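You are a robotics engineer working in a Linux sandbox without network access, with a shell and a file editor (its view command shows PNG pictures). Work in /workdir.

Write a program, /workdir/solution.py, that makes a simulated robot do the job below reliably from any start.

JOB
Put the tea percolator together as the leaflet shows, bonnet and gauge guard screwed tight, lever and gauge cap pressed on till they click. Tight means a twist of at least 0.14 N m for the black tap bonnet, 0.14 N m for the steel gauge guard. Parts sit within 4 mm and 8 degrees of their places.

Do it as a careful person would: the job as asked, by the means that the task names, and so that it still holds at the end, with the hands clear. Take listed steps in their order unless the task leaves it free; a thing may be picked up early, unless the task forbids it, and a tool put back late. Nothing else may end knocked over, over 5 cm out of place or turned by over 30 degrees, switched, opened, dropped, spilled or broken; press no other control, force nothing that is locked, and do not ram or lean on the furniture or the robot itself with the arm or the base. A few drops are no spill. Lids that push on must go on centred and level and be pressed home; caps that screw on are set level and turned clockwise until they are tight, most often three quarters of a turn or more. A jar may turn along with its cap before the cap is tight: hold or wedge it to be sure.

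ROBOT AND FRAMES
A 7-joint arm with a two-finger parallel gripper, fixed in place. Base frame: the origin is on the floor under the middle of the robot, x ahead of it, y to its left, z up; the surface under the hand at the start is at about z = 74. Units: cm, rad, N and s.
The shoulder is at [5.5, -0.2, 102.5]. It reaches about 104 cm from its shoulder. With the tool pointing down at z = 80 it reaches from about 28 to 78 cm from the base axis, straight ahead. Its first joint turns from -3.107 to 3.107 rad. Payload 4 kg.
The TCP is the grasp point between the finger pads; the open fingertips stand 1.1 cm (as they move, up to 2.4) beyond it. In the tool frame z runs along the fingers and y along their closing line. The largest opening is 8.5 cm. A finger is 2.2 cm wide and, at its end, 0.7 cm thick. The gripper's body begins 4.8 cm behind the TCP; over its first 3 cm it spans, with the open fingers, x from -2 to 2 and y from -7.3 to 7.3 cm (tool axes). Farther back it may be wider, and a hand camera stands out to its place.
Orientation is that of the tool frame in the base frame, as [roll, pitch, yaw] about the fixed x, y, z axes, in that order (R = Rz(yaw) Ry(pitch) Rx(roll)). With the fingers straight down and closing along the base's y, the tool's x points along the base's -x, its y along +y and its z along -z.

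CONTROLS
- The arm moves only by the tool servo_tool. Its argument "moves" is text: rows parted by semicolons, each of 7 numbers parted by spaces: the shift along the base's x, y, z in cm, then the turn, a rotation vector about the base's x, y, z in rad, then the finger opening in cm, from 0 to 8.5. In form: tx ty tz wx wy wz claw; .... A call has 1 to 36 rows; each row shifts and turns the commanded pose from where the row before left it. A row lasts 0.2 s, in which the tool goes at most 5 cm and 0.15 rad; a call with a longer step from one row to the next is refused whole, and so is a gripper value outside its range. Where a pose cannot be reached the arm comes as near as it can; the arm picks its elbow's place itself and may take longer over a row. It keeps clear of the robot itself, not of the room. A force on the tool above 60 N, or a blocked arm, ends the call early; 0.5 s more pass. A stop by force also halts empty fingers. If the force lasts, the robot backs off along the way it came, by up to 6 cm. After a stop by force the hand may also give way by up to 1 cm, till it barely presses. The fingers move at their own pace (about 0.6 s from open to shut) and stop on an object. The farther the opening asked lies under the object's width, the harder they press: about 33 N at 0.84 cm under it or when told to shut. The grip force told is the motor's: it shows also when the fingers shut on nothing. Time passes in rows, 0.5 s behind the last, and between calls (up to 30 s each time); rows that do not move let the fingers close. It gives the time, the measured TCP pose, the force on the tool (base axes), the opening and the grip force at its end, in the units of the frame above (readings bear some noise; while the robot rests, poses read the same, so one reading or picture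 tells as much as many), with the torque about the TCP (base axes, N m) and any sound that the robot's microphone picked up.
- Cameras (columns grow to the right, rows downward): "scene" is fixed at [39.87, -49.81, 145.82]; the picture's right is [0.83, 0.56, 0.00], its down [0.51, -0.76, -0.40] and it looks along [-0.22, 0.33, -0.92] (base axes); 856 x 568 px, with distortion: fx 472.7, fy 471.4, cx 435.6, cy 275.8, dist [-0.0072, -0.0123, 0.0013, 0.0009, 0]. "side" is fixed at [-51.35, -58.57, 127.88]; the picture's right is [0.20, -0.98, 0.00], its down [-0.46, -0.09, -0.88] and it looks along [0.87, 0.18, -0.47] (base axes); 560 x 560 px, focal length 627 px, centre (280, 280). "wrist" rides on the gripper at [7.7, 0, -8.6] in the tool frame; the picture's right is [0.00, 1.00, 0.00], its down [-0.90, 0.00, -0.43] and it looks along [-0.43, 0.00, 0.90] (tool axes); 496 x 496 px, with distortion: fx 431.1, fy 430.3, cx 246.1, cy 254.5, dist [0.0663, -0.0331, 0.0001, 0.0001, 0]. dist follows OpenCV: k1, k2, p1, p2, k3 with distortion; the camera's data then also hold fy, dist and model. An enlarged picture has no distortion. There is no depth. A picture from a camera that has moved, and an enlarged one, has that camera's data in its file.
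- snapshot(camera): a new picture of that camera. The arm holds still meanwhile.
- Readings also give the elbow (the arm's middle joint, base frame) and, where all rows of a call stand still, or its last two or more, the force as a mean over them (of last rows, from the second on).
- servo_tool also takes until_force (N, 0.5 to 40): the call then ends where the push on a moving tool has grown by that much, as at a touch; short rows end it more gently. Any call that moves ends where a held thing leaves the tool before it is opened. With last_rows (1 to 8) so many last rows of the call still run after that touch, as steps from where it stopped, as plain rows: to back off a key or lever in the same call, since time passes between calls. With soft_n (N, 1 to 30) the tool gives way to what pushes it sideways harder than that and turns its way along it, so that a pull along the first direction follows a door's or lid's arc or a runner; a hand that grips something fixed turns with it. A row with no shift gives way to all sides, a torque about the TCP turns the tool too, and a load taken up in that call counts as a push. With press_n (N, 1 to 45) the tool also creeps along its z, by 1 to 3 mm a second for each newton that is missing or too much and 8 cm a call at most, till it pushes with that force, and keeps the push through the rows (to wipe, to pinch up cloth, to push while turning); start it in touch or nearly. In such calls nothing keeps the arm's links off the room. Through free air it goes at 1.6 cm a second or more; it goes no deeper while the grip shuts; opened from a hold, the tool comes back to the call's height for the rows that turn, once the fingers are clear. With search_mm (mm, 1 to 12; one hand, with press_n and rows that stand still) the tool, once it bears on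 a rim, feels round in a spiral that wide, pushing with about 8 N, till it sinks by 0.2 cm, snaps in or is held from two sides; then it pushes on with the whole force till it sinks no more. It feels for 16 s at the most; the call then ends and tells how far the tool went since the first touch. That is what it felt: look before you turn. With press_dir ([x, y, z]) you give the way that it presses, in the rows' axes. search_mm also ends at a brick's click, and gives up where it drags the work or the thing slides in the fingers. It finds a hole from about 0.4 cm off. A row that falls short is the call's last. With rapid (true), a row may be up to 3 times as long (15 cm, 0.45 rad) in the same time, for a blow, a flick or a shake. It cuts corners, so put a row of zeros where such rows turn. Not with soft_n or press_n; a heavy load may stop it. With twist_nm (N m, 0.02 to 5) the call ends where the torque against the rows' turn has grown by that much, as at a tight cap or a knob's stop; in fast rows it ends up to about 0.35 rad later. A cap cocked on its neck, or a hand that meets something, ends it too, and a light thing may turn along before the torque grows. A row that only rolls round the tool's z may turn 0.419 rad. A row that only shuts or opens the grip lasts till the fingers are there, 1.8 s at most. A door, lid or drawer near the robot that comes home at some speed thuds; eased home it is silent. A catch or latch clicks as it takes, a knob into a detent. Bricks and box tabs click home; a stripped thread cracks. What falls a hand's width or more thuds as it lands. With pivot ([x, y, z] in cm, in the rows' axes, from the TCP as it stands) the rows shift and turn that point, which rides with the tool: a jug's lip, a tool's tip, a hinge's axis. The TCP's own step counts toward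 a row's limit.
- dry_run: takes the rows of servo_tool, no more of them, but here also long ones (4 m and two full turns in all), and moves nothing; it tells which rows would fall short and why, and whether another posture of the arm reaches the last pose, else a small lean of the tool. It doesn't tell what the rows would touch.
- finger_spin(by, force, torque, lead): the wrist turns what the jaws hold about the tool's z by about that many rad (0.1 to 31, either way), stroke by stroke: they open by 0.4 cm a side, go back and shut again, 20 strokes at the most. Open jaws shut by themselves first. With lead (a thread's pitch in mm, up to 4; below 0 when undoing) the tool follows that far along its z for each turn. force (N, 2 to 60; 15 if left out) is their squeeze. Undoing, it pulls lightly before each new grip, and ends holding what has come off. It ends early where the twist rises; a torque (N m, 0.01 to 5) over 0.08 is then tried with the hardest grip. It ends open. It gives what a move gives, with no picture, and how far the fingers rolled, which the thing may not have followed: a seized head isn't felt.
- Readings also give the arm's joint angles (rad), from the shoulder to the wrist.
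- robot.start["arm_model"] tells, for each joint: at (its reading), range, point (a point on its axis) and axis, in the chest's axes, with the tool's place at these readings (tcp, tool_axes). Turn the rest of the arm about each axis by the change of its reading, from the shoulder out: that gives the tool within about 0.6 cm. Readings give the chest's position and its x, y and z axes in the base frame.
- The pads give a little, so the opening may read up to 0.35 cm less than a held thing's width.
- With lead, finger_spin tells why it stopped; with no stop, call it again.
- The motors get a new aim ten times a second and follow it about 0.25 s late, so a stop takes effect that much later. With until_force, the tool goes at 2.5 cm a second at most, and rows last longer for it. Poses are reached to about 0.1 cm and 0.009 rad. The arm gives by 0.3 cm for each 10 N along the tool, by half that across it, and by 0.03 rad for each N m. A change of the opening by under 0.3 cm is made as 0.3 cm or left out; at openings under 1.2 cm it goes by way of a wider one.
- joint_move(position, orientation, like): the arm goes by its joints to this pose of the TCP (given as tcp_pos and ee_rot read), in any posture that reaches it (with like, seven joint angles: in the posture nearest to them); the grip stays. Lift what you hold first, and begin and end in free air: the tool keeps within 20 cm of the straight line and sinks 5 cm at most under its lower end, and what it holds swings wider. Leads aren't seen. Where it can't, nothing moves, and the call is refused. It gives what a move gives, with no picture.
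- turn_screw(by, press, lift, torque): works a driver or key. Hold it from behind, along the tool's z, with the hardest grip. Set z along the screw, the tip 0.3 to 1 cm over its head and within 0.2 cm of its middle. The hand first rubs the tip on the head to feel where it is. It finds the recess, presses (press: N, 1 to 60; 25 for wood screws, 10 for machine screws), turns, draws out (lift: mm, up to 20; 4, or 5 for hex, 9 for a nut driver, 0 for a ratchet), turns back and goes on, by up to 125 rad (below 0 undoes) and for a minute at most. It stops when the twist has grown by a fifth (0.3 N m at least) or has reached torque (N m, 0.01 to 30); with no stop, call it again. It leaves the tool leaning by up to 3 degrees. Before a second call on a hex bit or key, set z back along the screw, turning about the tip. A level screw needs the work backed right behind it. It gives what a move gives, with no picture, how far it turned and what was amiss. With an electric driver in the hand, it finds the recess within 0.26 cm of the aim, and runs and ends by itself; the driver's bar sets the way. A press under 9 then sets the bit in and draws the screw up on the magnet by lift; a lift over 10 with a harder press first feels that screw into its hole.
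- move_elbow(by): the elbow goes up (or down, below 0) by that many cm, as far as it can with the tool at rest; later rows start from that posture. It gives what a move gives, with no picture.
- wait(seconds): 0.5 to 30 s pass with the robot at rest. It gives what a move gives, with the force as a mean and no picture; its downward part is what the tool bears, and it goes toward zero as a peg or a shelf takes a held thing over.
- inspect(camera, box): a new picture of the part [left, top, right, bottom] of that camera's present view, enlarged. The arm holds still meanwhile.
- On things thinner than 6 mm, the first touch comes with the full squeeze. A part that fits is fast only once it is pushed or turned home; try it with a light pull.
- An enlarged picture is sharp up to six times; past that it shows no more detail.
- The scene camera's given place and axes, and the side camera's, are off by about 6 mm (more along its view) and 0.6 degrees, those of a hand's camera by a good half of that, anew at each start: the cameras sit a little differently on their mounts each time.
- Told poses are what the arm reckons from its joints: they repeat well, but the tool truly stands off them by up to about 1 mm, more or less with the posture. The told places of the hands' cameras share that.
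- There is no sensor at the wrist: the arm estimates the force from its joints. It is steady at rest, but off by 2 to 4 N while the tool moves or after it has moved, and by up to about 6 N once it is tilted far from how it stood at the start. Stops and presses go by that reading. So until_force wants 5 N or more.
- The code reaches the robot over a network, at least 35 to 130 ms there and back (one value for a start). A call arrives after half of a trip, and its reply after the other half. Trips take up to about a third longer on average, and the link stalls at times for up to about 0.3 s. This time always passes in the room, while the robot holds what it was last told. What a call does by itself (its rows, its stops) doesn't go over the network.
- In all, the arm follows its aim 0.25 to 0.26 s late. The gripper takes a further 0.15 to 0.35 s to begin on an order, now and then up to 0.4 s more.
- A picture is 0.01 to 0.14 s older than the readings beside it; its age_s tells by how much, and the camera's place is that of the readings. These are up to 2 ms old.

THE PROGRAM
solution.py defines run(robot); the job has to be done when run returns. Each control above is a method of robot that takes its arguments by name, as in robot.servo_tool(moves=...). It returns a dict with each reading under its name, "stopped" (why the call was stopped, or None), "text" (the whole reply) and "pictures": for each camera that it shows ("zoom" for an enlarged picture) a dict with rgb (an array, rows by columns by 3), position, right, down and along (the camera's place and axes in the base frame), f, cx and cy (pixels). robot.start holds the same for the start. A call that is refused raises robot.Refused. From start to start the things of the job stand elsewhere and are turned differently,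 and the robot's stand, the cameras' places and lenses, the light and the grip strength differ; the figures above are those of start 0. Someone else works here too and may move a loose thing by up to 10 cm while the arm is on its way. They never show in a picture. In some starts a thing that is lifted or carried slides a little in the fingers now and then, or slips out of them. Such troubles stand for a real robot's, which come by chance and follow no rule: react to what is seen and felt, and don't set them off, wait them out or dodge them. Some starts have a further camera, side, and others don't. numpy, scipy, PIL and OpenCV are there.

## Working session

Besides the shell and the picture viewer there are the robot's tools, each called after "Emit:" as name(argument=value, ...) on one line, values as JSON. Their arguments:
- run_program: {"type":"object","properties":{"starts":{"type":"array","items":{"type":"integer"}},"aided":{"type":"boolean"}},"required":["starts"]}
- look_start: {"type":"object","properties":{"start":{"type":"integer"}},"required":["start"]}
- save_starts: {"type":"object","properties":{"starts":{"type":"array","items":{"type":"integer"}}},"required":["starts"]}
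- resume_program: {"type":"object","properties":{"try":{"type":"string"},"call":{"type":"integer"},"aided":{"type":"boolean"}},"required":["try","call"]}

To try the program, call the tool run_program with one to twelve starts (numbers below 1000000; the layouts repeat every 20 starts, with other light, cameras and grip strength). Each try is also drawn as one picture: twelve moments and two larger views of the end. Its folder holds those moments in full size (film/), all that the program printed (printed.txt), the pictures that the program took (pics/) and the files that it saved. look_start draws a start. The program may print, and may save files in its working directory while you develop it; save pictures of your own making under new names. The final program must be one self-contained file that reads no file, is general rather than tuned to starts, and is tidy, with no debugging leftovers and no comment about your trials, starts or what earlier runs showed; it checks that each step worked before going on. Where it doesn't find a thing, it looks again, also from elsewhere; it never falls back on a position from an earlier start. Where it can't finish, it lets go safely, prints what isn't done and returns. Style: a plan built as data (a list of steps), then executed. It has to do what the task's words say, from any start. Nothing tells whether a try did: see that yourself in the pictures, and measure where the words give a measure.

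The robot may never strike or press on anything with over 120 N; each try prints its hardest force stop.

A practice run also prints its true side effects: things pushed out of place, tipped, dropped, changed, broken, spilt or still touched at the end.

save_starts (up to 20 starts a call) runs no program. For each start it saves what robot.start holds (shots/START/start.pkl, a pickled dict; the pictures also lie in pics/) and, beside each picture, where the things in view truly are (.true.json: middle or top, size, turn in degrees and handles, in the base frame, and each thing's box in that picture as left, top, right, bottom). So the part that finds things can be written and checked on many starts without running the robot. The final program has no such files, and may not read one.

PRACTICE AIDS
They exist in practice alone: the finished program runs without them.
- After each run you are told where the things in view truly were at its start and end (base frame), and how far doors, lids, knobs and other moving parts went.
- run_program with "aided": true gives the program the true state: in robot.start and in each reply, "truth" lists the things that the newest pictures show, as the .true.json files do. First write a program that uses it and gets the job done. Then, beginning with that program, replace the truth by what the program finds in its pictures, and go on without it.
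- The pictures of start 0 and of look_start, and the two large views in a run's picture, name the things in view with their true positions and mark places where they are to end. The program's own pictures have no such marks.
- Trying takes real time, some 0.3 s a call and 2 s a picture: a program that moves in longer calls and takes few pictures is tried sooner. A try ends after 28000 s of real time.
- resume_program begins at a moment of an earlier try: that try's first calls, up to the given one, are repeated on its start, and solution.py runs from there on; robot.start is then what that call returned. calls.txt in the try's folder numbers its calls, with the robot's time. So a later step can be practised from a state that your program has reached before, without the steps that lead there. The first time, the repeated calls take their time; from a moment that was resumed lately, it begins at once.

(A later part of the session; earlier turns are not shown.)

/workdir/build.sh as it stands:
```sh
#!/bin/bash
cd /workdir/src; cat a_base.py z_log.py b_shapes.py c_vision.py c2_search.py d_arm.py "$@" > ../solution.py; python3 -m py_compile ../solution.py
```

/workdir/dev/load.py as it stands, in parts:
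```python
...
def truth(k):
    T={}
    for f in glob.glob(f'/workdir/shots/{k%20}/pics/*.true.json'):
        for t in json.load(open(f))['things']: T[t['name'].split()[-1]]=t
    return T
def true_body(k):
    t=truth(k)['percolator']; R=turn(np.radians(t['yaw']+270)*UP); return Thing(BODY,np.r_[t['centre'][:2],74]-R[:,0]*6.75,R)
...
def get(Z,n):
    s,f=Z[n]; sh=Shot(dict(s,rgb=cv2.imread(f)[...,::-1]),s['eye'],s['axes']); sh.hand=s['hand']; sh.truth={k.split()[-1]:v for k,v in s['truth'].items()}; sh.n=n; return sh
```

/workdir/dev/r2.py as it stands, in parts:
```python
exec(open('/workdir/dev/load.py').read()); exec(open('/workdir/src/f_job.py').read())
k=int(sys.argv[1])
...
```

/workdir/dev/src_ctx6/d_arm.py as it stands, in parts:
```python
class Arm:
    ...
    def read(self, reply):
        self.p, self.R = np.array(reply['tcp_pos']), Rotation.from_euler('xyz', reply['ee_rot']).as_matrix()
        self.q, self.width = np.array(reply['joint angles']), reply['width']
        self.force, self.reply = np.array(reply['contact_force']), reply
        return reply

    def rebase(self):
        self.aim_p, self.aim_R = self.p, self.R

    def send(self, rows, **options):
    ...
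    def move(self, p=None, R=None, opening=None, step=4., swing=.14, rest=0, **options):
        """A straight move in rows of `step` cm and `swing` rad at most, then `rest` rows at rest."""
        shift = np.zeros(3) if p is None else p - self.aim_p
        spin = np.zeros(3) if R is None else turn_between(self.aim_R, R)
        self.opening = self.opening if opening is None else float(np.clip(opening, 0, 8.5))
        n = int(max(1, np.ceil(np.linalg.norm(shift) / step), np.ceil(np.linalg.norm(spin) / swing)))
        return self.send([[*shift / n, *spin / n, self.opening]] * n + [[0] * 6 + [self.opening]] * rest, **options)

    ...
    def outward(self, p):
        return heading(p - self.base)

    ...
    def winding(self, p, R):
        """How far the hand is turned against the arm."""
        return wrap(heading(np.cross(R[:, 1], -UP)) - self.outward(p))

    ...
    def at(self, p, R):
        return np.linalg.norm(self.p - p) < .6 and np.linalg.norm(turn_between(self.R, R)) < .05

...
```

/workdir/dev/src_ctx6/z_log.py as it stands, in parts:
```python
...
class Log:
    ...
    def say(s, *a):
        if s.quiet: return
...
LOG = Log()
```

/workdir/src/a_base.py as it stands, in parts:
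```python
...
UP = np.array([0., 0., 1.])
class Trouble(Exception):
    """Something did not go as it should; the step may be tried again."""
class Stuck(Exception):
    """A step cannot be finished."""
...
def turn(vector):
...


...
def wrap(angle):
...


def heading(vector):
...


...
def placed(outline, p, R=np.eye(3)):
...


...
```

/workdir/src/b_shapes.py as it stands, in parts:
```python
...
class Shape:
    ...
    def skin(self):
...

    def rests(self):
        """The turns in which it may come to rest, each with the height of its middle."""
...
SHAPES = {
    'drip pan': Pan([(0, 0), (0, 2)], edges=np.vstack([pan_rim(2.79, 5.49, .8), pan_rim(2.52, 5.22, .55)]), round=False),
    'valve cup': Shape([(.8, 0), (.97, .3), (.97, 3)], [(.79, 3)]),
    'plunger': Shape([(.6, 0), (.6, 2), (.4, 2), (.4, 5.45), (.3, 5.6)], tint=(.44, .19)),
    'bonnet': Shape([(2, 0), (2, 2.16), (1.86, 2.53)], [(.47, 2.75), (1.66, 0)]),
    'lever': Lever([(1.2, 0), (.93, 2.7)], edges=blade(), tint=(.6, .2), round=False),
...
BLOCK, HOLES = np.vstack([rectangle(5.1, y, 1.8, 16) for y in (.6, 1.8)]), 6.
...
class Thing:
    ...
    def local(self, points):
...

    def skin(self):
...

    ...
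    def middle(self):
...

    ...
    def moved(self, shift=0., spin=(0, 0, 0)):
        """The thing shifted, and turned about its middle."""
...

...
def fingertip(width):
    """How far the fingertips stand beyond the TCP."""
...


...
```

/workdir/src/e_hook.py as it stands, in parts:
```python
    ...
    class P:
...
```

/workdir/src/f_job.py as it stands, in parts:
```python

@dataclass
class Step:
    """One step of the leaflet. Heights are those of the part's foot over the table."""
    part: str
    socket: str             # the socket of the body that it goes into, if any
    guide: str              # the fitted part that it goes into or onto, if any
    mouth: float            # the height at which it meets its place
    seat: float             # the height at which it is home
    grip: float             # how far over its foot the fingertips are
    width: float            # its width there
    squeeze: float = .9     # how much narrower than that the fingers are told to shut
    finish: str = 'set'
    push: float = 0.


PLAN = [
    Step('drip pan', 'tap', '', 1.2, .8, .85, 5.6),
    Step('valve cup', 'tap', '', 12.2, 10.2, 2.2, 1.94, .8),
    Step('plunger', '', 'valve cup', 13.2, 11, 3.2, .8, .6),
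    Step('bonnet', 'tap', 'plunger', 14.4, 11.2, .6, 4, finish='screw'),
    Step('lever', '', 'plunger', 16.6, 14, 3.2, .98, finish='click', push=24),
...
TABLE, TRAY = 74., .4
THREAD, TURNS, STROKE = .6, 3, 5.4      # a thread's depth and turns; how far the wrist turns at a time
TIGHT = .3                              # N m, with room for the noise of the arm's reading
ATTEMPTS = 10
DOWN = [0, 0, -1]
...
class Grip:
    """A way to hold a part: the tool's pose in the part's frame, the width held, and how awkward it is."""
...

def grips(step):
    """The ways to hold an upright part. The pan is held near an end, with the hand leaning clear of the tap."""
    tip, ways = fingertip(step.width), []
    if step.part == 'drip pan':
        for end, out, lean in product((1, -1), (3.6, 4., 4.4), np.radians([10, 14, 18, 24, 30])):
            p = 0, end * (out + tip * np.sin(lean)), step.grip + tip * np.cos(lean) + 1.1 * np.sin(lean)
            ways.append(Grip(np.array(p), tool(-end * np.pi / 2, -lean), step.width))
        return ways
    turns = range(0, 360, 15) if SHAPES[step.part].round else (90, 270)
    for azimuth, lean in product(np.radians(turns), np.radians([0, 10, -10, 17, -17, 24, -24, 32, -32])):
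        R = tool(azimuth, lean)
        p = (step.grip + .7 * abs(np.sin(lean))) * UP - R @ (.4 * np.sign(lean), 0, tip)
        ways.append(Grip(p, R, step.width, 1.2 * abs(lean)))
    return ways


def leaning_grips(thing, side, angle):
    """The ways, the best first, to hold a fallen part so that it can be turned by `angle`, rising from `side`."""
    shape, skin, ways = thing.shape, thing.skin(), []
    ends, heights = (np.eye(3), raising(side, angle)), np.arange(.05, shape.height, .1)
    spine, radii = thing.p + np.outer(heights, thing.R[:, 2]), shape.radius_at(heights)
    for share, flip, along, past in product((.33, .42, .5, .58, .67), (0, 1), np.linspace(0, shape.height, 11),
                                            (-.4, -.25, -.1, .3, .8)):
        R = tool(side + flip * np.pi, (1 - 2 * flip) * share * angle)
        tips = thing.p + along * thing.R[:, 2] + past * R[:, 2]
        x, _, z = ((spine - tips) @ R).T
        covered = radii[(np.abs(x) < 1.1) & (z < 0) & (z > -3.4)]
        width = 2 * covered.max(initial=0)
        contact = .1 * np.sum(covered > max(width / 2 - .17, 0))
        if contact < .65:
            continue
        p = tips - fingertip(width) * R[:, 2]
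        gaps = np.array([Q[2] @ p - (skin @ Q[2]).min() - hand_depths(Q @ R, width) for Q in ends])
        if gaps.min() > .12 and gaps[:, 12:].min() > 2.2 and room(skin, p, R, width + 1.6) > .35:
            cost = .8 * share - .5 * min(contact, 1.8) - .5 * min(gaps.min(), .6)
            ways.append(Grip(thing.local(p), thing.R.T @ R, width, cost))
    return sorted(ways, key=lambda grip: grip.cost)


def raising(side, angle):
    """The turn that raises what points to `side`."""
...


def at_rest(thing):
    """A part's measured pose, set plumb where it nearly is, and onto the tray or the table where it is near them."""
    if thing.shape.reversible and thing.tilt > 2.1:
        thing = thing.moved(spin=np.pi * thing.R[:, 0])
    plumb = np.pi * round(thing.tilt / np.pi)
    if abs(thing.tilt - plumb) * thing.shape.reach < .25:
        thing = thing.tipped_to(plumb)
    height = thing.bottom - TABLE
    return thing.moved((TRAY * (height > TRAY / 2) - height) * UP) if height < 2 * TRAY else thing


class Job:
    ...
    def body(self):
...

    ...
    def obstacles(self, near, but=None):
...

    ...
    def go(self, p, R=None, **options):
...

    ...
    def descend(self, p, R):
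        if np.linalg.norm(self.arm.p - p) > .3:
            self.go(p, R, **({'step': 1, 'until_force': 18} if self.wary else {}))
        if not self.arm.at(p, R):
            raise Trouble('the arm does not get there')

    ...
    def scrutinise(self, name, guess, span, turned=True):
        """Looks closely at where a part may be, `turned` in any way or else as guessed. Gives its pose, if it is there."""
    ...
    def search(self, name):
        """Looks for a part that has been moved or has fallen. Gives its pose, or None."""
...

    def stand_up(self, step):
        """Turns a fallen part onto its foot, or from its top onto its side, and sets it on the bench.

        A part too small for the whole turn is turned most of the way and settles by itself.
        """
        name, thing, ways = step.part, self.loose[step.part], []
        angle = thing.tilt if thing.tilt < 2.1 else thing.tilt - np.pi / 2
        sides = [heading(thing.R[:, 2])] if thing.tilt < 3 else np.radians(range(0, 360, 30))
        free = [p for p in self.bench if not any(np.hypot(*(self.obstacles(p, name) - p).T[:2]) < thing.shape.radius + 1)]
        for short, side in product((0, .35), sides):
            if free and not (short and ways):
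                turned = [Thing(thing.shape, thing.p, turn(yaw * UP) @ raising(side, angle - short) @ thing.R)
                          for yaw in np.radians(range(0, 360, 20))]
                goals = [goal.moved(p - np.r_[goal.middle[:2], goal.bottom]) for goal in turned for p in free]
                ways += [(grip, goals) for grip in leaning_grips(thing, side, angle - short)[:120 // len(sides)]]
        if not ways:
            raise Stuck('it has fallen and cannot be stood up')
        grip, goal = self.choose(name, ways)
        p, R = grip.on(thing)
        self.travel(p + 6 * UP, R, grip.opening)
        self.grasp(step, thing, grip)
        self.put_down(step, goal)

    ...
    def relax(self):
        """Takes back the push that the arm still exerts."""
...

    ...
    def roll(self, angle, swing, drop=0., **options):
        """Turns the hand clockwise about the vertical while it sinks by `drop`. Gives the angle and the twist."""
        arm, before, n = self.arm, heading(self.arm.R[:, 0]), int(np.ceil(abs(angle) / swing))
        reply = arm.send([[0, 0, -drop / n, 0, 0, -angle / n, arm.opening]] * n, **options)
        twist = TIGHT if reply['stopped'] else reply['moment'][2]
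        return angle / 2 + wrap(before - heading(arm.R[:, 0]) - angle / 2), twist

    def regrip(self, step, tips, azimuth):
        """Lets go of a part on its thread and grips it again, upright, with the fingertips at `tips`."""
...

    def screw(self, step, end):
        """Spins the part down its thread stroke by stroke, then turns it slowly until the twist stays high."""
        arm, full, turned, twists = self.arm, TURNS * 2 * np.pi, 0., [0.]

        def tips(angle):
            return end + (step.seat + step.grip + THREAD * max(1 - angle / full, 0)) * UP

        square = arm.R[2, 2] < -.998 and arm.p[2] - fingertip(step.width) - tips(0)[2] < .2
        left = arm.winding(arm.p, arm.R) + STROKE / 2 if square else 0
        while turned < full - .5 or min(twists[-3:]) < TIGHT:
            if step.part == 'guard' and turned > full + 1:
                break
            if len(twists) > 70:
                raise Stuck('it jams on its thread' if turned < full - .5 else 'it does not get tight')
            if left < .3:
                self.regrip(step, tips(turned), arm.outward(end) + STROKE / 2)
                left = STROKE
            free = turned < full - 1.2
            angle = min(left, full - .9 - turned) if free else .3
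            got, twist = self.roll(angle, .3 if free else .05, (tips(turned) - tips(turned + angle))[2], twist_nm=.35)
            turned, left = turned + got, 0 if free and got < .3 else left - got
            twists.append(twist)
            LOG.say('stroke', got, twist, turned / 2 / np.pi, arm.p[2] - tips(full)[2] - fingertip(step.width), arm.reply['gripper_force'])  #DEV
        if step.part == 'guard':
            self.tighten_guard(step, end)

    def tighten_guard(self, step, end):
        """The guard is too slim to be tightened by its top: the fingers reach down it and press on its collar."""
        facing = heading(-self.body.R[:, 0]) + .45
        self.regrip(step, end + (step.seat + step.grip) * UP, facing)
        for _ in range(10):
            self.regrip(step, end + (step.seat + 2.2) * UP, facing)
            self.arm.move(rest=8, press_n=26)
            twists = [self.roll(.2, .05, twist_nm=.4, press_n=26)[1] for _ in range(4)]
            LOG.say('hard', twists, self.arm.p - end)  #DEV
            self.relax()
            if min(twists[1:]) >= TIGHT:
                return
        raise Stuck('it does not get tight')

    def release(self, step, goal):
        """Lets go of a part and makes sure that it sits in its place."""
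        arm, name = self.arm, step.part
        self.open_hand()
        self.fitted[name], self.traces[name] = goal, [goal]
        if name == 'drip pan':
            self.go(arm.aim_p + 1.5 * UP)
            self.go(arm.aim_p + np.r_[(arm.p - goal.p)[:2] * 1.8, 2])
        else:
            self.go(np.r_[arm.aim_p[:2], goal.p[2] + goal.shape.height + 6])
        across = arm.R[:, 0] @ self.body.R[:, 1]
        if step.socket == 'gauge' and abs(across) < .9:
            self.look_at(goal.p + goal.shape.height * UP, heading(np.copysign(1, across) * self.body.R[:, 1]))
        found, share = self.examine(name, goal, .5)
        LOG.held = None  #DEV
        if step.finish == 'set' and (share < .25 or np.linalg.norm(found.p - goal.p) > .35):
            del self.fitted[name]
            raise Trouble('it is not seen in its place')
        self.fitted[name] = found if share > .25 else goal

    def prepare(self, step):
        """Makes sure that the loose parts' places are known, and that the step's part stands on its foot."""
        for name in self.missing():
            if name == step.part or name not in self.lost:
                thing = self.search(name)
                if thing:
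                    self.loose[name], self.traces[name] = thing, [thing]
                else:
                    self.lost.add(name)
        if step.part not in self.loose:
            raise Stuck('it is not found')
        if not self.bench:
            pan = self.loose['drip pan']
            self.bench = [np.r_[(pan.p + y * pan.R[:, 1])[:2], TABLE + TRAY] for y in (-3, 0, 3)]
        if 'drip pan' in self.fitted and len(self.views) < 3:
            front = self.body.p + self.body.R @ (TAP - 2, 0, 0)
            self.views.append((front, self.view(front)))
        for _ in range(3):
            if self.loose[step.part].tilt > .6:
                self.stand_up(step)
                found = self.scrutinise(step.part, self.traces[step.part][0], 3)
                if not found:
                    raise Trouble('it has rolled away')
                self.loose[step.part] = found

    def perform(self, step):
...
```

```bash
cd /workdir/runs; grep -B5 "^TROUBLE the arm does not get" 039_start103/log.txt | cut -c1-330; echo; awk '/^STEP tube 1/{f=1} f' 039_start113/log.txt | grep -E "^(STEP|TROUBLE|close|wide|choose)" | cut -c1-220; echo; awk '/^STEP seal 1/{f=1} f' 039_start111/log.txt | grep -E "^(STEP|TROUBLE|close|wide|choose)" | cut -c1-150; ls 039_start113/o4[4-9]*
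```

```text
   #355 servo 4  [ 27.36 -35.76  89.24] err [0. 0. 0.] [ 0.001  0.    -0.004] F [0.8, 0.8, -1.6] M [-0.22, 0.15, 0.19] w 3.07 0.1 q7 -0.18 t 679.4 | None ['mean force: [0.9, 1.09, -1.62]']
   #356 servo 3  [ 27.33 -35.65  99.24] err [-0.03  0.11 -0.56] [ 0.016  0.004 -0.012] F [0.0, 0.1, -3.2] M [-0.25, 0.01, 0.17] w 3.07 0.1 q7 -0.14 t 680.7
   #357 servo 1  [ 27.3  -35.62 101.89] err [-0.03  0.03 -0.51] [ 0.016  0.004 -0.012] F [-1.0, 0.0, -1.1] M [0.03, -0.06, 0.03] w 3.07 0.1 q7 -0.14 t 681.6
   #358 servo 9  [ 27.39 -35.71 102.21] err [ 0.04  0.03 -0.59] [ 0.011 -0.019 -0.018] F [-0.7, -2.0, -1.6] M [0.18, -0.06, 0.27] w 8.51 0.1 q7 -1.3 t 684.0
   #359 servo 1 {'until_force': 18} [ 27.33 -35.74 102.2 ] err [-0.02 -0.   -0.6 ] [ 0.011 -0.019 -0.015] F [-0.9, -2.2, -1.5] M [0.2, -0.1, 0.18] w 8.51 0.1 q7 -1.3 t 684.8
TROUBLE the arm does not get there # 359

STEP tube 1 real 591.397
close tube False [(0.13, 0)] [  9.602 -46.137  79.082] err [1.6  3.86 2.88] tilt 107
wide tube True [(0.8, [-0.3, -54.5, 78.1]), (0.8, [-0.2, -54.5, 78.1]), (0.67, [8.1, -49.8, 76.0]), (0.63, [8.2, -50.0, 76.7])] [8.0, -50.0, 76.2]
close tube True [(0.27, 1), (0.25, 179), (0.21, 179), (0.21, 1), (0.18, 2), (0.12, 179)] [  2.79  -52.463  78.393] err [-5.21 -2.46  2.19] tilt 107
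close tube True [(0.7, 107), (0.69, 107), (0.44, 96), (0.42, 90), (0.4, 90), (0.3, 101)] [  8.048 -49.94   76.275] err [0.05 0.06 0.08] tilt 107

STEP seal 1 real 385.929
close seal False [(0.0, 1)] [ 17.228 -66.296  75.028] err [ 38.43 -22.1   74.43] tilt 90
wide seal True [(0.54, [13.8, -35.1, 76.4]), (0.43, [13.9, -35.1, 76.4]), (0.39, [13.9, -35.0, 76.0]), (0.37, [13.8, -35.1, 75.8])] [-21.2, -44.2, 0.6
close seal True [(0.24, 104), (0.2, 92), (0.18, 98), (0.18, 102), (0.18, 70), (0.16, 93)] [ 14.094 -33.343  75.994] err [35.29 10.86 75.39] tilt 90
wide seal True [(0.48, [14.0, -34.8, 76.0]), (0.43, [13.5, -35.2, 75.9]), (0.38, [14.0, -34.8, 76.3]), (0.38, [14.0, -34.9, 76.2])] [-21.2, -44.2, 0.6
wide seal True [(0.0, [72.6, -10.1, 77.2]), (0.0, [71.1, -13.1, 77.1]), (0.0, [35.3, -8.9, 73.9]), (0.0, [35.9, -9.0, 74.9])] [-21.2, -44.2, 0.6]
wide seal False [(0.48, [0.5, -77.2, 74.7]), (0.48, [0.5, -77.3, 74.6]), (0.47, [10.2, -80.2, 75.8]), (0.44, [10.5, -80.1, 76.2])] [-21.2, -44.2, 0.6]
close seal True [(0.3, 88), (0.22, 109), (0.2, 88), (0.2, 179), (0.19, 179), (0.18, 112)] [  1.096 -75.428  74.758] err [ 22.3  -31.23  74.16] tilt 90
close seal True [(0.4, 93), (0.36, 90), (0.18, 177), (0.05, 92), (0.03, 91), (0.01, 116)] [ 10.366 -78.761  77.096] err [ 31.57 -34.56  76.5 ] tilt 90
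close seal True [(0.21, 177), (0.12, 102), (0.12, 94), (0.07, 90), (0.01, 100), (0.01, 174)] [ 16.547 -80.05   74.903] err [ 37.75 -35.85  74.3 ] tilt
close seal True [(0.11, 102), (0.01, 109), (0.01, 177), (0.01, 2), (0.01, 92), (0.01, 97)] [  6.075 -79.805  77.318] err [ 27.27 -35.6   76.72] tilt 9
close seal True [(0.26, 90), (0.23, 90), (0.22, 178), (0.22, 91), (0.2, 178), (0.18, 3)] [ 10.987 -74.451  75.026] err [ 32.19 -30.25  74.43] tilt 90
close seal True [(0.27, 108), (0.27, 109), (0.14, 101), (0.13, 177), (0.11, 83), (0.11, 179)] [  9.098 -74.453  77.069] err [ 30.3  -30.25  76.47] til
wide seal False [(0.37, [44.4, -28.4, 74.6]), (0.26, [44.8, -28.8, 74.9]), (0.26, [74.0, 0.6, 74.2]), (0.25, [47.5, -24.1, 74.1])] [-21.2, -44.2, 0.6]
close seal True [(0.18, 90), (0.0, 77)] [ 44.208 -26.364  75.069] err [65.41 17.84 74.47] tilt 90
wide seal False [(0.57, [13.8, -35.1, 76.3]), (0.47, [13.8, -34.9, 75.9]), (0.47, [13.8, -35.0, 76.1]), (0.45, [13.8, -35.0, 76.1])] [-21.2, -44.2, 0.
wide seal False [(0.63, [14.1, -33.3, 76.3]), (0.62, [14.1, -33.2, 76.4]), (0.58, [14.1, -33.2, 76.4]), (0.43, [9.4, -41.3, 74.9])] [-21.2, -44.2, 0.6
close seal True [(0.22, 110), (0.21, 113), (0.2, 86), (0.2, 1), (0.19, 96), (0.19, 4)] [ 13.731 -34.869  75.883] err [34.93  9.33 75.28] tilt 90
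close seal True [(0.25, 100), (0.24, 104), (0.22, 89), (0.21, 178), (0.21, 89), (0.21, 89)] [  7.936 -39.475  75.792] err [29.14  4.72 75.19] tilt 90
close seal True [(0.25, 88), (0.23, 86), (0.22, 94), (0.22, 179), (0.17, 1), (0.17, 94)] [  9.538 -41.013  75.738] err [30.74  3.19 75.14] tilt 90
wide seal False [(0.53, [28.7, -14.8, 74.4]), (0.52, [28.7, -14.7, 74.5]), (0.33, [38.6, 1.8, 73.7]), (0.3, [30.1, -13.2, 77.5])] [-21.2, -44.2, 0.6]
close seal True [(0.01, 3), (0.01, 91), (0.0, 100), (0.0, 178), (0.0, 177), (0.0, 88)] [ 27.348 -16.76   74.872] err [48.55 27.44 74.27] tilt 90
wide seal False [(0.31, [8.8, -40.2, 76.0]), (0.31, [8.8, -40.1, 76.0]), (0.28, [7.9, -39.5, 76.3]), (0.27, [14.8, -34.1, 75.8])] [-21.2, -44.2, 0.6]
wide seal False [(0.74, [30.4, -62.2, 76.3]), (0.68, [35.8, -56.8, 77.4]), (0.64, [28.9, -34.9, 75.7]), (0.58, [30.3, -62.3, 76.5])] [-21.2, -44.2, 0.
wide seal False [(0.21, [70.6, -22.8, 73.7]), (0.21, [70.6, -22.7, 73.9]), (0.18, [64.0, -28.8, 75.5]), (0.16, [70.2, -23.6, 77.4])] [-21.2, -44.2, 0.
TROUBLE the arm does not get there # 583
STEP seal 2 real 942.963
close seal False [(0.0, 1)] [ 16.801 -65.972  75.355] err [ 38.   -21.77  74.76] tilt 90
wide seal True [(0.57, [13.8, -35.2, 76.4]), (0.45, [13.8, -35.3, 76.8]), (0.4, [13.9, -35.1, 76.0]), (0.4, [13.8, -35.2, 75.8])] [-21.2, -44.2, 0.6]
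close seal True [(0.24, 103), (0.23, 103), (0.21, 107), (0.19, 1), (0.19, 103), (0.19, 94)] [ 14.558 -34.226  76.403] err [35.76  9.97 75.8 ] tilt 90
close seal True [(0.24, 88), (0.24, 86), (0.23, 77), (0.22, 104), (0.22, 92), (0.18, 175)] [  7.833 -39.299  76.083] err [29.03  4.9  75.48] tilt 90
wide seal True [(0.48, [14.0, -34.9, 75.8]), (0.41, [13.5, -35.3, 75.8]), (0.39, [14.0, -34.9, 76.2]), (0.37, [14.0, -34.9, 76.2])] [-21.2, -44.2, 0.6
wide seal True [(0.0, [47.2, -30.3, 74.3]), (0.0, [47.0, -29.4, 75.0]), (0.0, [70.8, -13.4, 77.1]), (0.0, [49.4, 6.6, 75.5])] [-21.2, -44.2, 0.6]
wide seal False [(0.48, [10.1, -80.3, 75.6]), (0.46, [10.2, -80.4, 75.5]), (0.46, [0.4, -77.3, 74.4]), (0.45, [13.2, -83.5, 76.8])] [-21.2, -44.2, 0.6
close seal True [(0.52, 94), (0.25, 176), (0.22, 6), (0.01, 89), (0.01, 177), (0.01, 177)] [ 10.543 -78.135  76.531] err [ 31.74 -33.93  75.93] tilt 9
039_start113/o454_close.jpg
039_start113/o478_close.jpg
039_start113/o490_close.jpg
```

```bash
cd /workdir/runs; python3 - <<'E'
import cv2,numpy as np
a=cv2.imread('039_start113/o490_close.jpg'); print(a.shape)
cv2.imwrite('/workdir/pics/m.png',cv2.resize(a,None,fx=1300/a.shape[1],fy=1300/a.shape[1],interpolation=cv2.INTER_AREA))
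E
```

```text
(496, 1488, 3)
```

View /workdir/pics/m.png

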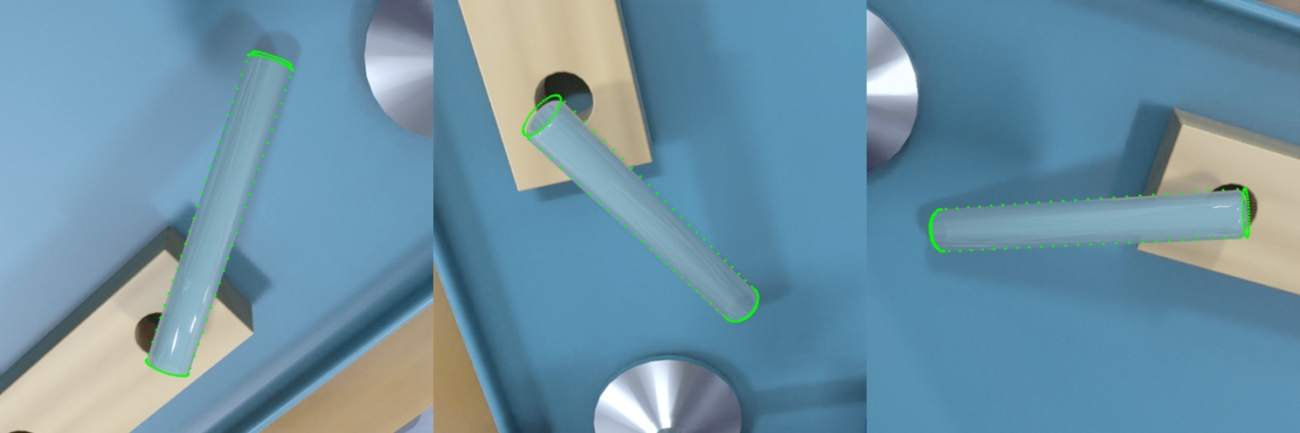

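```bash
cd /workdir/src; python3 - <<'E'
def sub(f, a, b):
    s=open(f).read(); assert s.count(a)==1,(f,a,s.count(a)); open(f,'w').write(s.replace(a,b))
f='f_job.py'
s=open(f).read()
a=s.index('    def stand_up(self, step):'); b=s.index("        if not ways:\n            raise Stuck('it has fallen")
s=s[:a]+'''    def stand_up(self, step):
        """Takes a fallen part, turns it toward its foot as far as the hand can, and sets it on the bench."""
        name, thing, ways = step.part, self.loose[step.part], []
        free = [p for p in self.bench if not any(np.hypot(*(self.obstacles(p, name) - p).T[:2]) < thing.shape.radius + 1)]
        options = turnings(thing) if free else []
        for side, angle, cost in options:
            turned = [Thing(thing.shape, thing.p, turn(yaw * UP) @ raising(side, angle) @ thing.R)
                      for yaw in np.radians(range(0, 360, 20))]
            goals = [goal.moved(p - np.r_[goal.middle[:2], goal.bottom]) for goal in turned for p in free]
            ways += [(grip, goals) for grip in leaning_grips(thing, side, angle, cost)[:300 // len(options)]]
'''+s[b:]
open(f,'w').write(s)
sub(f,"def leaning_grips(thing, side, angle):","def leaning_grips(thing, side, angle, cost):")
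sub(f,"        if contact < .65:\n","        if contact < .65 or width > 7:\n")
sub(f,'''            cost = .8 * share - .5 * min(contact, 1.8) - .5 * min(gaps.min(), .6)
            ways.append(Grip(thing.local(p), thing.R.T @ R, width, cost))
''','''            worth = .5 * min(contact, 1.8) + .5 * min(gaps.min(), .6) - .8 * share
            ways.append(Grip(thing.local(p), thing.R.T @ R, width, cost - worth))
''')
sub(f,'''    for share, flip, along, past in product((.33, .42, .5, .58, .67), (0, 1), np.linspace(0, shape.height, 11),
                                            (-.4, -.25, -.1, .3, .8)):
''','''    shares = (.33, .42, .5, .58, .67) if angle else (0,)
    for share, flip, along, past in product(shares, (0, 1), np.linspace(0, shape.height, 11), (-.4, -.25, -.1, .3, .8)):
''')
sub(f,'''def at_rest(thing):''','''def turnings(thing):
    """How a fallen part can be turned: the side that rises, the angle, and the cost of what is left undone.

    From its top it is turned onto its side. A stubby one that is turned most of the way settles by itself.
    One that is hemmed in is first taken out as it lies.
    """
    shape, side = thing.shape, heading(thing.R[:, 2])
    if thing.tilt > 2.1:
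        sides = [side] if thing.tilt < 3 else np.radians(range(0, 360, 30))
        return [(side, angle, cost) for side in sides for angle, cost in ((thing.tilt - np.pi / 2, 0), (0, 5))]
    full = [(side, thing.tilt)] + [(side + np.pi, np.pi - thing.tilt)] * shape.reversible
    shorts = [(0, 0)] + [(.35, 2.5)] * (shape.height < 3.5 * shape.radius)
    return [(side, angle - short, cost) for side, angle in full for short, cost in shorts] + [(side, 0, 5)]


def at_rest(thing):''')
sub(f,'''        for _ in range(3):
            if self.loose[step.part].tilt > .6:
                self.stand_up(step)
                found = self.scrutinise(step.part, self.traces[step.part][0], 3)
                if not found:
                    raise Trouble('it has rolled away')
                self.loose[step.part] = found
''','''        for _ in range(5):
            if self.loose[step.part].tilt < .6:
                return
            self.stand_up(step)
            found = self.scrutinise(step.part, self.traces[step.part][0], 3)
            if not found:
                raise Trouble('it has rolled away')
            self.loose[step.part] = found
        raise Stuck('it does not stay on its foot')
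''')
sub(f,'''        if np.linalg.norm(self.arm.p - p) > .3:
            self.go(p, R, **({'step': 1, 'until_force': 18} if self.wary else {}))
        if not self.arm.at(p, R):
''','''        for near in .3, .4:
            if np.linalg.norm(self.arm.p - p) > near:
                if near > .3:
                    self.arm.rebase()
                self.go(p, R, **({'step': 1, 'until_force': 18} if self.wary else {}))
        if not self.arm.at(p, R):
''')
sub(f,'''        for near in .3, .4:
            if np.linalg.norm(self.arm.p - p) > near:
                if near > .3:
                    self.arm.rebase()
                self.go(p, R, **({'step': 1, 'until_force': 18} if self.wary else {}))
''','''        care = dict(step=1, until_force=18) if self.wary else {}
        if np.linalg.norm(self.arm.p - p) > .3:
            self.go(p, R, **care)
        if np.linalg.norm(self.arm.p - p) > .4:
            self.arm.rebase()
            self.go(p, R, **care)
''')
E
cat > ../dev/r3.py <<'E'
exec(open('/workdir/dev/load.py').read()); exec(open('/workdir/src/f_job.py').read())
k=int(sys.argv[1]); rng=np.random.default_rng(k)
class Rb: start=pickle.load(open(f'/workdir/shots/{k}/start.pkl','rb'))
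T=truth(k); out=''; t0=time.time()
class Done(Exception): pass
for i,step in enumerate(PLAN):
  if SHAPES[step.part].squat: continue
  for mode in (1,2):
    if mode==2 and step.part not in ('valve cup','bonnet','cap'): continue
    job=Job(Rb); arm=job.arm; job.fitted['body']=true_body(k); P={}
    for s in PLAN:
        t=T.get(s.part.split()[-1])
        if t: P[s.part]=Thing(SHAPES[s.part],np.r_[t['centre'][:2],74.4],turn(np.radians(t['yaw']+270)*UP))
    if len(P)<13: break
    job.loose={s.part:P[s.part] for s in PLAN[i+1:]}
    a, b = P['plunger'].p, P['tube'].p
    job.bumps += list(placed(BLOCK, (a + b) / 2, turn(heading(b - a) * UP))[:, :3])
    pan=P['drip pan']; job.bench=[np.r_[(pan.p + y * pan.R[:, 1])[:2], TABLE + TRAY] for y in (-3, 0, 3)]
    R,h=SHAPES[step.part].rests()[2 if mode==1 else 1]
    for _ in range(100):
        th=Thing(SHAPES[step.part],np.zeros(3),turn(rng.uniform(0,6.3)*UP)@R); th=th.moved(np.r_[P[step.part].p[:2]+rng.normal(0,3,2),74.4+h]-th.middle)
        O=job.obstacles(th.p)
        if np.linalg.norm((th.skin()[::3,None]-O[None])[...,:2],axis=2).min()>.3: break
    job.loose[step.part]=th
    def choose(name,ways,c=job.choose):
        g,goal=c(name,ways); raise Done('%d>%d'%(np.degrees(th.tilt),np.degrees(goal.tilt)+.5))
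    job.choose=choose
    try: job.stand_up(step)
    except (Done,Stuck) as e: out+=' %s %s;'%(step.part[-4:],str(e)[:12])
print(k,out,round(time.time()-t0))
E
cd ..; (for k in 0 1 2 3; do python3 dev/r3.py $k; done) & (for k in 5 10 13 14; do python3 dev/r3.py $k; done); wait
```

```text
5  0Traceback (most recent call last):
  File "/workdir/dev/r3.py", line 28, in <module>
    try: job.stand_up(step)
         ~~~~~~~~~~~~^^^^^^
  File "<string>", line 530, in stand_up
  File "<string>", line 112, in turnings
TypeError: can't multiply sequence by non-int of type 'numpy.bool'
Traceback (most recent call last):
  File "/workdir/dev/r3.py", line 28, in <module>
    try: job.stand_up(step)
         ~~~~~~~~~~~~^^^^^^
  File "<string>", line 530, in stand_up
  File "<string>", line 112, in turnings
TypeError: can't multiply sequence by non-int of type 'numpy.bool'
Traceback (most recent call last):
  File "/workdir/dev/r3.py", line 28, in <module>
    try: job.stand_up(step)
         ~~~~~~~~~~~~^^^^^^
  File "<string>", line 530, in stand_up
  File "<string>", line 112, in turnings
TypeError: can't multiply sequence by non-int of type 'numpy.bool'
Traceback (most recent call last):
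  File "/workdir/dev/r3.py", line 28, in <module>
    try: job.stand_up(step)
         ~~~~~~~~~~~~^^^^^^
  File "<string>", line 530, in stand_up
  File "<string>", line 112, in turnings
TypeError: can't multiply sequence by non-int of type 'numpy.bool'
Traceback (most recent call last):
  File "/workdir/dev/r3.py", line 28, in <module>
    try: job.stand_up(step)
         ~~~~~~~~~~~~^^^^^^
  File "<string>", line 530, in stand_up
  File "<string>", line 112, in turnings
TypeError: can't multiply sequence by non-int of type 'numpy.bool'
Traceback (most recent call last):
  File "/workdir/dev/r3.py", line 28, in <module>
    try: job.stand_up(step)
         ~~~~~~~~~~~~^^^^^^
  File "<string>", line 530, in stand_up
  File "<string>", line 112, in turnings
TypeError: can't multiply sequence by non-int of type 'numpy.bool'
Traceback (most recent call last):
  File "/workdir/dev/r3.py", line 28, in <module>
    try: job.stand_up(step)
         ~~~~~~~~~~~~^^^^^^
  File "<string>", line 530, in stand_up
  File "<string>", line 112, in turnings
TypeError: can't multiply sequence by non-int of type 'numpy.bool'
```

```bash
cd /workdir; python3 - <<'E'
def sub(f, a, b):
    s=open(f).read(); assert s.count(a)==1,(f,a,s.count(a)); open(f,'w').write(s.replace(a,b))
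f='src/f_job.py'
sub(f,'''    full = [(side, thing.tilt)] + [(side + np.pi, np.pi - thing.tilt)] * shape.reversible
    shorts = [(0, 0)] + [(.35, 2.5)] * (shape.height < 3.5 * shape.radius)
''','''    full = [(side, thing.tilt), (side + np.pi, np.pi - thing.tilt)] if shape.reversible else [(side, thing.tilt)]
    shorts = [(0, 0), (.35, 2.5)] if shape.height < 3.5 * shape.radius else [(0, 0)]
''')
E
(for k in 0 1 2 3; do python3 dev/r3.py $k; done) 2>&1 | tail -8 & (for k in 6 10 13 14; do python3 dev/r3.py $k; done) 2>&1 | tail -8; wait
```

```text
0   cup 89>0;  cup 180>90; nger 92>93; nnet 89>20; nnet 179>90; ever 97>0; seal 89>20; uard 92>0; tube 89>180; cap 99>20; cap 180>90; stem 99>0; 37
1   cup 89>0;  cup 179>90; nger 92>0; nnet 89>0; nnet 180>90; ever 97>0; seal 89>20; uard 92>0; tube 89>90; cap 99>99; cap 180>90; stem 99>0; 83
2   cup 89>90;  cup 180>90; nger 92>93; nnet 89>0; nnet 179>90; ever the hand can; seal the hand can; uard 92>0; tube 89>180; cap 99>0; cap 180>90; stem 99>0; 28
3   cup 89>90;  cup 180>90; nger 92>93; nnet 89>90; nnet 179>90; ever the hand can; seal 89>20; uard 92>0; tube 89>180; cap 99>99; cap 179>90; stem 99>0; 42
6   cup 89>0;  cup 180>90; nger 92>0; nnet 89>0; nnet 180>90; ever 97>0; seal 89>160; uard 92>0; tube 89>90; cap 99>99; cap 180>90; stem 99>0; 54
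10   cup 89>0;  cup 180>90; nger the hand can; nnet 89>20; nnet 180>90; ever 97>0; seal 89>20; uard 92>0; tube 89>0; cap 99>20; cap 180>90; stem 99>0; 41
13   cup 89>20;  cup 180>90; nger 92>0; nnet 89>90; nnet 180>90; ever 97>97; seal 89>20; uard 92>0; tube 89>0; cap 99>99; cap 179>90; stem 99>0; 34
14   cup 89>0;  cup 179>90; nger 92>0; nnet 89>0; nnet 180>90; ever 97>97; seal 89>160; uard 92>0; tube the hand can; cap 99>20; cap 179>90; stem 99>0; 62
```

```bash
cd /workdir/runs; python3 - <<'E'
import glob,re,numpy as np
for f in sorted(glob.glob('038*/log.txt')+glob.glob('039*/log.txt')):
    part=None; S={}
    for l in open(f):
        if l.startswith('STEP'): part=l.split()[1]
        if l.startswith('stroke'): w=l.split(); S.setdefault(part,[]).append((float(w[2]),float(w[3])))
        if l.startswith('hard'): S.setdefault('hard',[]).append(re.search(r'\[(.*?)\]',l)[1])
    if 'hard' in S:
        b=S['bonnet']; g=S['guard']
        print(f[4:12],'B free',round(np.median([t for t,n in b if n<2.85]),2),'last',[t for t,n in b[-5:]],b[-1][1],'| G free',round(np.median([t for t,n in g if n<2.85]),2),[t for t,n in g[-3:]],'hard',S['hard'])
E
```

```text
start80/ B free 0.01 last [0.09, 0.08, 0.3, 0.3, 0.3] 3.019 | G free -0.06 [0.19, 0.1, 0.2] hard ['0.3, 0.3, 0.3, 0.3']
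start81/ B free 0.03 last [0.16, 0.07, 0.36, 0.3, 0.3] 3.001 | G free 0.01 [0.16, 0.06, 0.03] hard ['0.3, 0.3, 0.3, 0.3']
start82/ B free 0.12 last [0.06, 0.14, 0.3, 0.3, 0.3] 2.996 | G free -0.01 [0.3, 0.3, 0.31] hard ['0.3, 0.3, 0.3, 0.3']
start83/ B free -0.05 last [0.08, 0.15, 0.3, 0.3, 0.3] 3.011 | G free -0.0 [0.12, 0.08, 0.07] hard ['0.3, 0.3, 0.3, 0.3']
start84/ B free -0.04 last [0.3, 0.24, 0.3, 0.3, 0.3] 3.035 | G free 0.02 [0.03, 0.23, -0.05] hard ['0.13, 0.11, 0.15, -0.01', '-0.02, 0.0, -0.02, 0.04', '0.19, -0.04, 0.13, 0.32', '0.07, 0.21, 0.5, 0.44', '0.3, 0.3, 0.3, 0.3']
start85/ B free 0.09 last [0.09, 0.19, 0.3, 0.3, 0.3] 3.0 | G free 0.04 [0.41, 0.14, 0.38] hard ['0.3, 0.3, 0.3, 0.3']
start86/ B free 0.05 last [0.17, 0.29, 0.3, 0.3, 0.3] 3.005 | G free 0.1 [0.3, 0.3, 0.3] hard ['0.3, 0.3, 0.3, 0.3']
start87/ B free -0.07 last [0.04, 0.01, 0.3, 0.3, 0.3] 3.001 | G free 0.0 [0.3, 0.3, 0.3] hard ['0.3, 0.3, 0.3, 0.3']
start88/ B free 0.02 last [0.18, 0.23, 0.3, 0.3, 0.3] 3.008 | G free -0.01 [0.3, 0.3, 0.3] hard ['0.3, 0.3, 0.3, 0.3']
start92/ B free 0.08 last [0.54, 0.19, 0.3, 0.3, 0.3] 3.138 | G free 0.12 [0.26, 0.08, 0.21] hard ['0.3, 0.3, 0.3, 0.3']
start101 B free 0.2 last [0.15, 0.16, 0.32, 0.3, 0.3] 3.023 | G free 0.12 [0.33, 0.46, 0.34] hard ['0.3, 0.3, 0.3, 0.3']
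start103 B free 0.26 last [0.08, 0.29, 0.43, 0.43, 0.3] 3.006 | G free 0.29 [0.3, 0.35, 0.36] hard ['0.62, 0.72, 0.49, 0.48']
start106 B free -0.13 last [0.01, -0.06, 0.3, 0.3, 0.3] 3.0 | G free -0.08 [0.3, 0.3, 0.3] hard ['0.3, 0.3, 0.3, 0.3']
start109 B free 0.01 last [-0.04, 0.11, 0.3, 0.3, 0.3] 3.033 | G free 0.01 [0.04, -0.04, 0.11] hard ['0.3, 0.3, 0.3, 0.3']
start110 B free -0.09 last [0.11, 0.15, 0.3, 0.3, 0.3] 3.027 | G free 0.01 [-0.01, -0.01, 0.2] hard ['0.27, 0.3, 0.3, 0.3']
start113 B free 0.16 last [0.1, 0.18, 0.31, 0.3, 0.3] 3.023 | G free 0.08 [0.24, 0.33, 0.23] hard ['0.3, 0.3, 0.3, 0.3']
```

```bash
cd /workdir/runs; for s in 039_start103 038_start84; do echo $s; awk '/^STEP guard 0/{f=1} /^STEP (tube|guard 1)/{f=0} f' $s/log.txt | grep -E "press_n': 26|^hard" | sed -E "s/^ *(#[0-9]+) servo [0-9]+ \{(.{9}).*err \[[^]]*\] (\[[^]]*\]) F (.*) q7 ([-0-9.]+) t [0-9.]+(.{0,30}).*/\1 \2 \3 \4 \5 \6/" | tail -12; done; awk '/^STEP bonnet 0/{f=1} /^STEP lever/{f=0} f' 039_start103/log.txt | grep -E "twist_nm|servo 4  " | sed -E "s/^ *(#[0-9]+) servo ([0-9]+) .* M (.*) q7 ([-0-9.]+) t [0-9.]+(.{0,20}).*/\1 \2 \3 \4 \5/" | tail -16
```

```text
039_start103
#349 'press_n' [-0.003  0.001  0.009] [-4.1, 6.9, 25.5] M [0.07, 0.06, 0.46] w 2.16 22.4 0.48  | None ['mean force: [-3.64, 
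#350 'twist_nm [-0.001 -0.003  0.008] [-6.6, 5.7, 27.2] M [0.28, -0.21, 0.62] w 2.16 21.2 0.32 
#351 'twist_nm [-0.008 -0.012  0.002] [-4.7, 4.2, 25.2] M [-0.03, -0.42, 0.72] w 2.21 22.1 0.16 
#352 'twist_nm [-0.002 -0.004 -0.001] [-8.2, 8.4, 24.8] M [-0.09, -0.75, 0.49] w 2.21 21.9 -0.01 
#353 'twist_nm [0.001 0.003 0.003] [-4.3, 8.7, 26.0] M [-0.47, -0.1, 0.48] w 2.16 21.7 -0.18 
hard [0.62, 0.72, 0.49, 0.48] [ 0.014 -0.025 15.24 ]
038_start84
#358 'press_n' [ 0.001  0.003 -0.008] [-2.9, 4.7, 24.7] M [0.0, 0.13, -0.07] w 2.24 24.3 -0.18  | None ['mean force: [-2.49, 
#359 'twist_nm [-0.002  0.001  0.002] [-2.6, 3.5, 26.8] M [-0.13, 0.16, 0.07] w 2.24 24.5 -0.36 
#360 'twist_nm [-0.001 -0.001  0.003] [-2.9, 3.4, 24.5] M [-0.07, 0.2, 0.21] w 2.24 24.8 -0.53 
#361 'twist_nm [0.    0.    0.004] [-3.9, 3.8, 26.2] M [-0.25, 0.08, 0.5] w 2.24 24.6 -0.7 
#362 'twist_nm [-0.002 -0.002  0.003] [-3.1, 4.6, 27.0] M [-0.39, 0.16, 0.44] w 2.24 24.9 -0.87 
hard [0.07, 0.21, 0.5, 0.44] [ 0.036 -0.073 15.22 ]
#370 'press_n' [ 0.003  0.004 -0.01 ] [-2.2, 4.7, 25.9] M [0.01, 0.29, 0.09] w 2.12 24.8 -0.2  | None ['mean force: [-1.7, 4
#371 'twist_nm [-0.006 -0.003  0.158] [1.5, 1.7, -0.9] M [-0.22, 0.17, -0.18] w 2.16 24.7 -0.23  | stopped in row 3: the torqu
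#372 'twist_nm [-0.    -0.002  0.17 ] [1.7, 0.9, -0.1] M [-0.26, -0.06, -0.02] w 2.16 24.1 -0.26  | stopped in row 3: the torqu
#373 'twist_nm [-0.003 -0.006  0.178] [0.8, 0.9, 0.6] M [-0.32, -0.08, 0.0] w 2.2 24.5 -0.28  | stopped in row 3: the torqu
#374 'twist_nm [-0.003 -0.004  0.161] [1.6, 1.5, -0.1] M [-0.15, -0.1, -0.13] w 2.2 24.3 -0.31  | stopped in row 3: the torqu
hard [0.3, 0.3, 0.3, 0.3] [ 0.036 -0.053 15.3  ]
#162 4 [0.12, -0.23, 0.35] w 4.93 0.0 -2.28  | None ['mean force
#165 4 [0.09, -0.28, 0.23] w 3.97 21.8 1.6  | None ['mean force
#166 19 [0.21, -0.09, 0.26] w 3.97 22.2 -2.07 
#167 4 [-0.2, -0.1, 0.1] w 4.88 0.2 -2.07  | None ['mean force
#170 4 [-0.12, 0.0, 0.29] w 4.0 21.8 1.65  | None ['mean force
#171 19 [-0.11, -0.02, 0.38] w 4.0 21.9 -2.04 
#172 4 [-0.2, 0.08, 0.24] w 4.93 0.1 -2.03  | None ['mean force
#176 4 [0.06, -0.27, 0.17] w 3.87 22.0 1.68  | None ['mean force
#177 16 [-0.2, 0.12, 0.08] w 3.87 21.7 -1.35 
#178 6 [0.07, -0.17, 0.29] w 3.87 21.8 -1.59 
#179 6 [0.19, -0.25, 0.43] w 3.87 22.4 -1.82 
#180 4 [-0.06, 0.03, 0.34] w 4.93 0.1 -1.82  | None ['mean force
#183 4 [-0.09, -0.01, 0.39] w 3.87 21.8 1.65  | None ['mean force
#184 6 [0.01, -0.22, 0.43] w 3.87 21.6 1.41 
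#185 6 [-0.11, -0.2, 0.43] w 3.87 21.5 1.36  | stopped in row 3:
#186 4 [-0.13, -0.19, 0.38] w 4.99 0.1 1.36  | None ['mean force
```

```bash
cd /workdir/src; python3 - <<'E'
def sub(f, a, b):
    s=open(f).read(); assert s.count(a)==1,(f,a,s.count(a)); open(f,'w').write(s.replace(a,b))
f='f_job.py'
sub(f,'''TIGHT = .3                              # N m, with room for the noise of the arm's reading
''','''TIGHT, HALT = .14, .4                   # N m: the twist that is asked for, and the one at which a turn is ended
''')
sub(f,'''def grips(step):''','''@dataclass
class Twists:
    """The arm's readings of the twist on a part. They are noisy, and have an offset that the idle ones tell."""
    idle: list
    taken: list = field(default_factory=list)

    def note(self, reply):
        self.taken.append(HALT if reply['stopped'] else min(reply['moment'][2] - np.median(self.idle), HALT))

    def tight(self):
        """Whether the last readings show more than the twist that is asked for, beyond their noise."""
        return any(np.mean(self.taken[-n:]) > TIGHT + .26 / np.sqrt(n) for n in (4, 12, 24) if n <= len(self.taken))


def grips(step):''')
sub(f,'''Gives the angle and the twist."""''','''Gives the angle that it went."""''')
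sub(f,'''        reply = arm.send([[0, 0, -drop / n, 0, 0, -angle / n, arm.opening]] * n, **options)
        twist = TIGHT if reply['stopped'] else reply['moment'][2]
        return angle / 2 + wrap(before - heading(arm.R[:, 0]) - angle / 2), twist
''','''        arm.send([[0, 0, -drop / n, 0, 0, -angle / n, arm.opening]] * n, **options)
        return angle / 2 + wrap(before - heading(arm.R[:, 0]) - angle / 2)
''')
s=open(f).read()
a=s.index('    def screw(self, step, end):'); b=s.index('    def release(self, step, goal):')
s=s[:a]+'''    def screw(self, step, end):
        """Spins the part down its thread stroke by stroke, then turns it slowly until the twist stays high."""
        arm, full, turned, twists = self.arm, TURNS * 2 * np.pi, 0., Twists([self.arm.reply['moment'][2]])

        def tips(angle):
            return end + (step.seat + step.grip + THREAD * max(1 - angle / full, 0)) * UP

        square = arm.R[2, 2] < -.998 and arm.p[2] - fingertip(step.width) - tips(0)[2] < .2
        left = arm.winding(arm.p, arm.R) + STROKE / 2 if square else 0
        for _ in range(70):
            if left < .3:
                self.regrip(step, tips(turned), arm.outward(end) + STROKE / 2)
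                twists.idle.append(arm.reply['moment'][2])
                left = STROKE
            free = turned < full - 1.2
            angle = min(left, full - .9 - turned) if free else .3
            got = self.roll(angle, .3 if free else .05, (tips(turned) - tips(turned + angle))[2], twist_nm=HALT)
            turned, left = turned + got, 0 if free and got < .3 else left - got
            if not free:
                twists.note(arm.reply)
            elif not arm.reply['stopped']:
                twists.idle.append(arm.reply['moment'][2])
            LOG.say('stroke', got, twists.taken[-1] if twists.taken else np.median(twists.idle), turned / 2 / np.pi, arm.p[2] - tips(full)[2] - fingertip(step.width), arm.reply['gripper_force'])  #DEV
            if step.part == 'guard' and (turned > full + 1 or twists.tight()):
                return self.tighten_guard(step, end, Twists(twists.idle))
            if turned > full - .5 and twists.tight():
                return
        raise Stuck('it jams on its thread' if turned < full - .5 else 'it does not get tight')

    def tighten_guard(self, step, end, twists):
        """The guard is too slim to be tightened by its top: the fingers reach down it and press on its collar."""
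        facing = heading(-self.body.R[:, 0]) + .45
        self.regrip(step, end + (step.seat + step.grip) * UP, facing)
        for _ in range(14):
            self.regrip(step, end + (step.seat + 2.2) * UP, facing)
            self.arm.move(rest=8, press_n=26)
            for _ in range(4):
                self.roll(.2, .05, twist_nm=HALT, press_n=26)
                twists.note(self.arm.reply)
            LOG.say('hard', np.round(twists.taken[-4:], 2).tolist(), self.arm.p - end)  #DEV
            self.relax()
            if twists.tight():
                return
        raise Stuck('it does not get tight')

'''+s[b:]
open(f,'w').write(s)
E
cd ..; ./build.sh f_job.py
```

```text
(no output)
```

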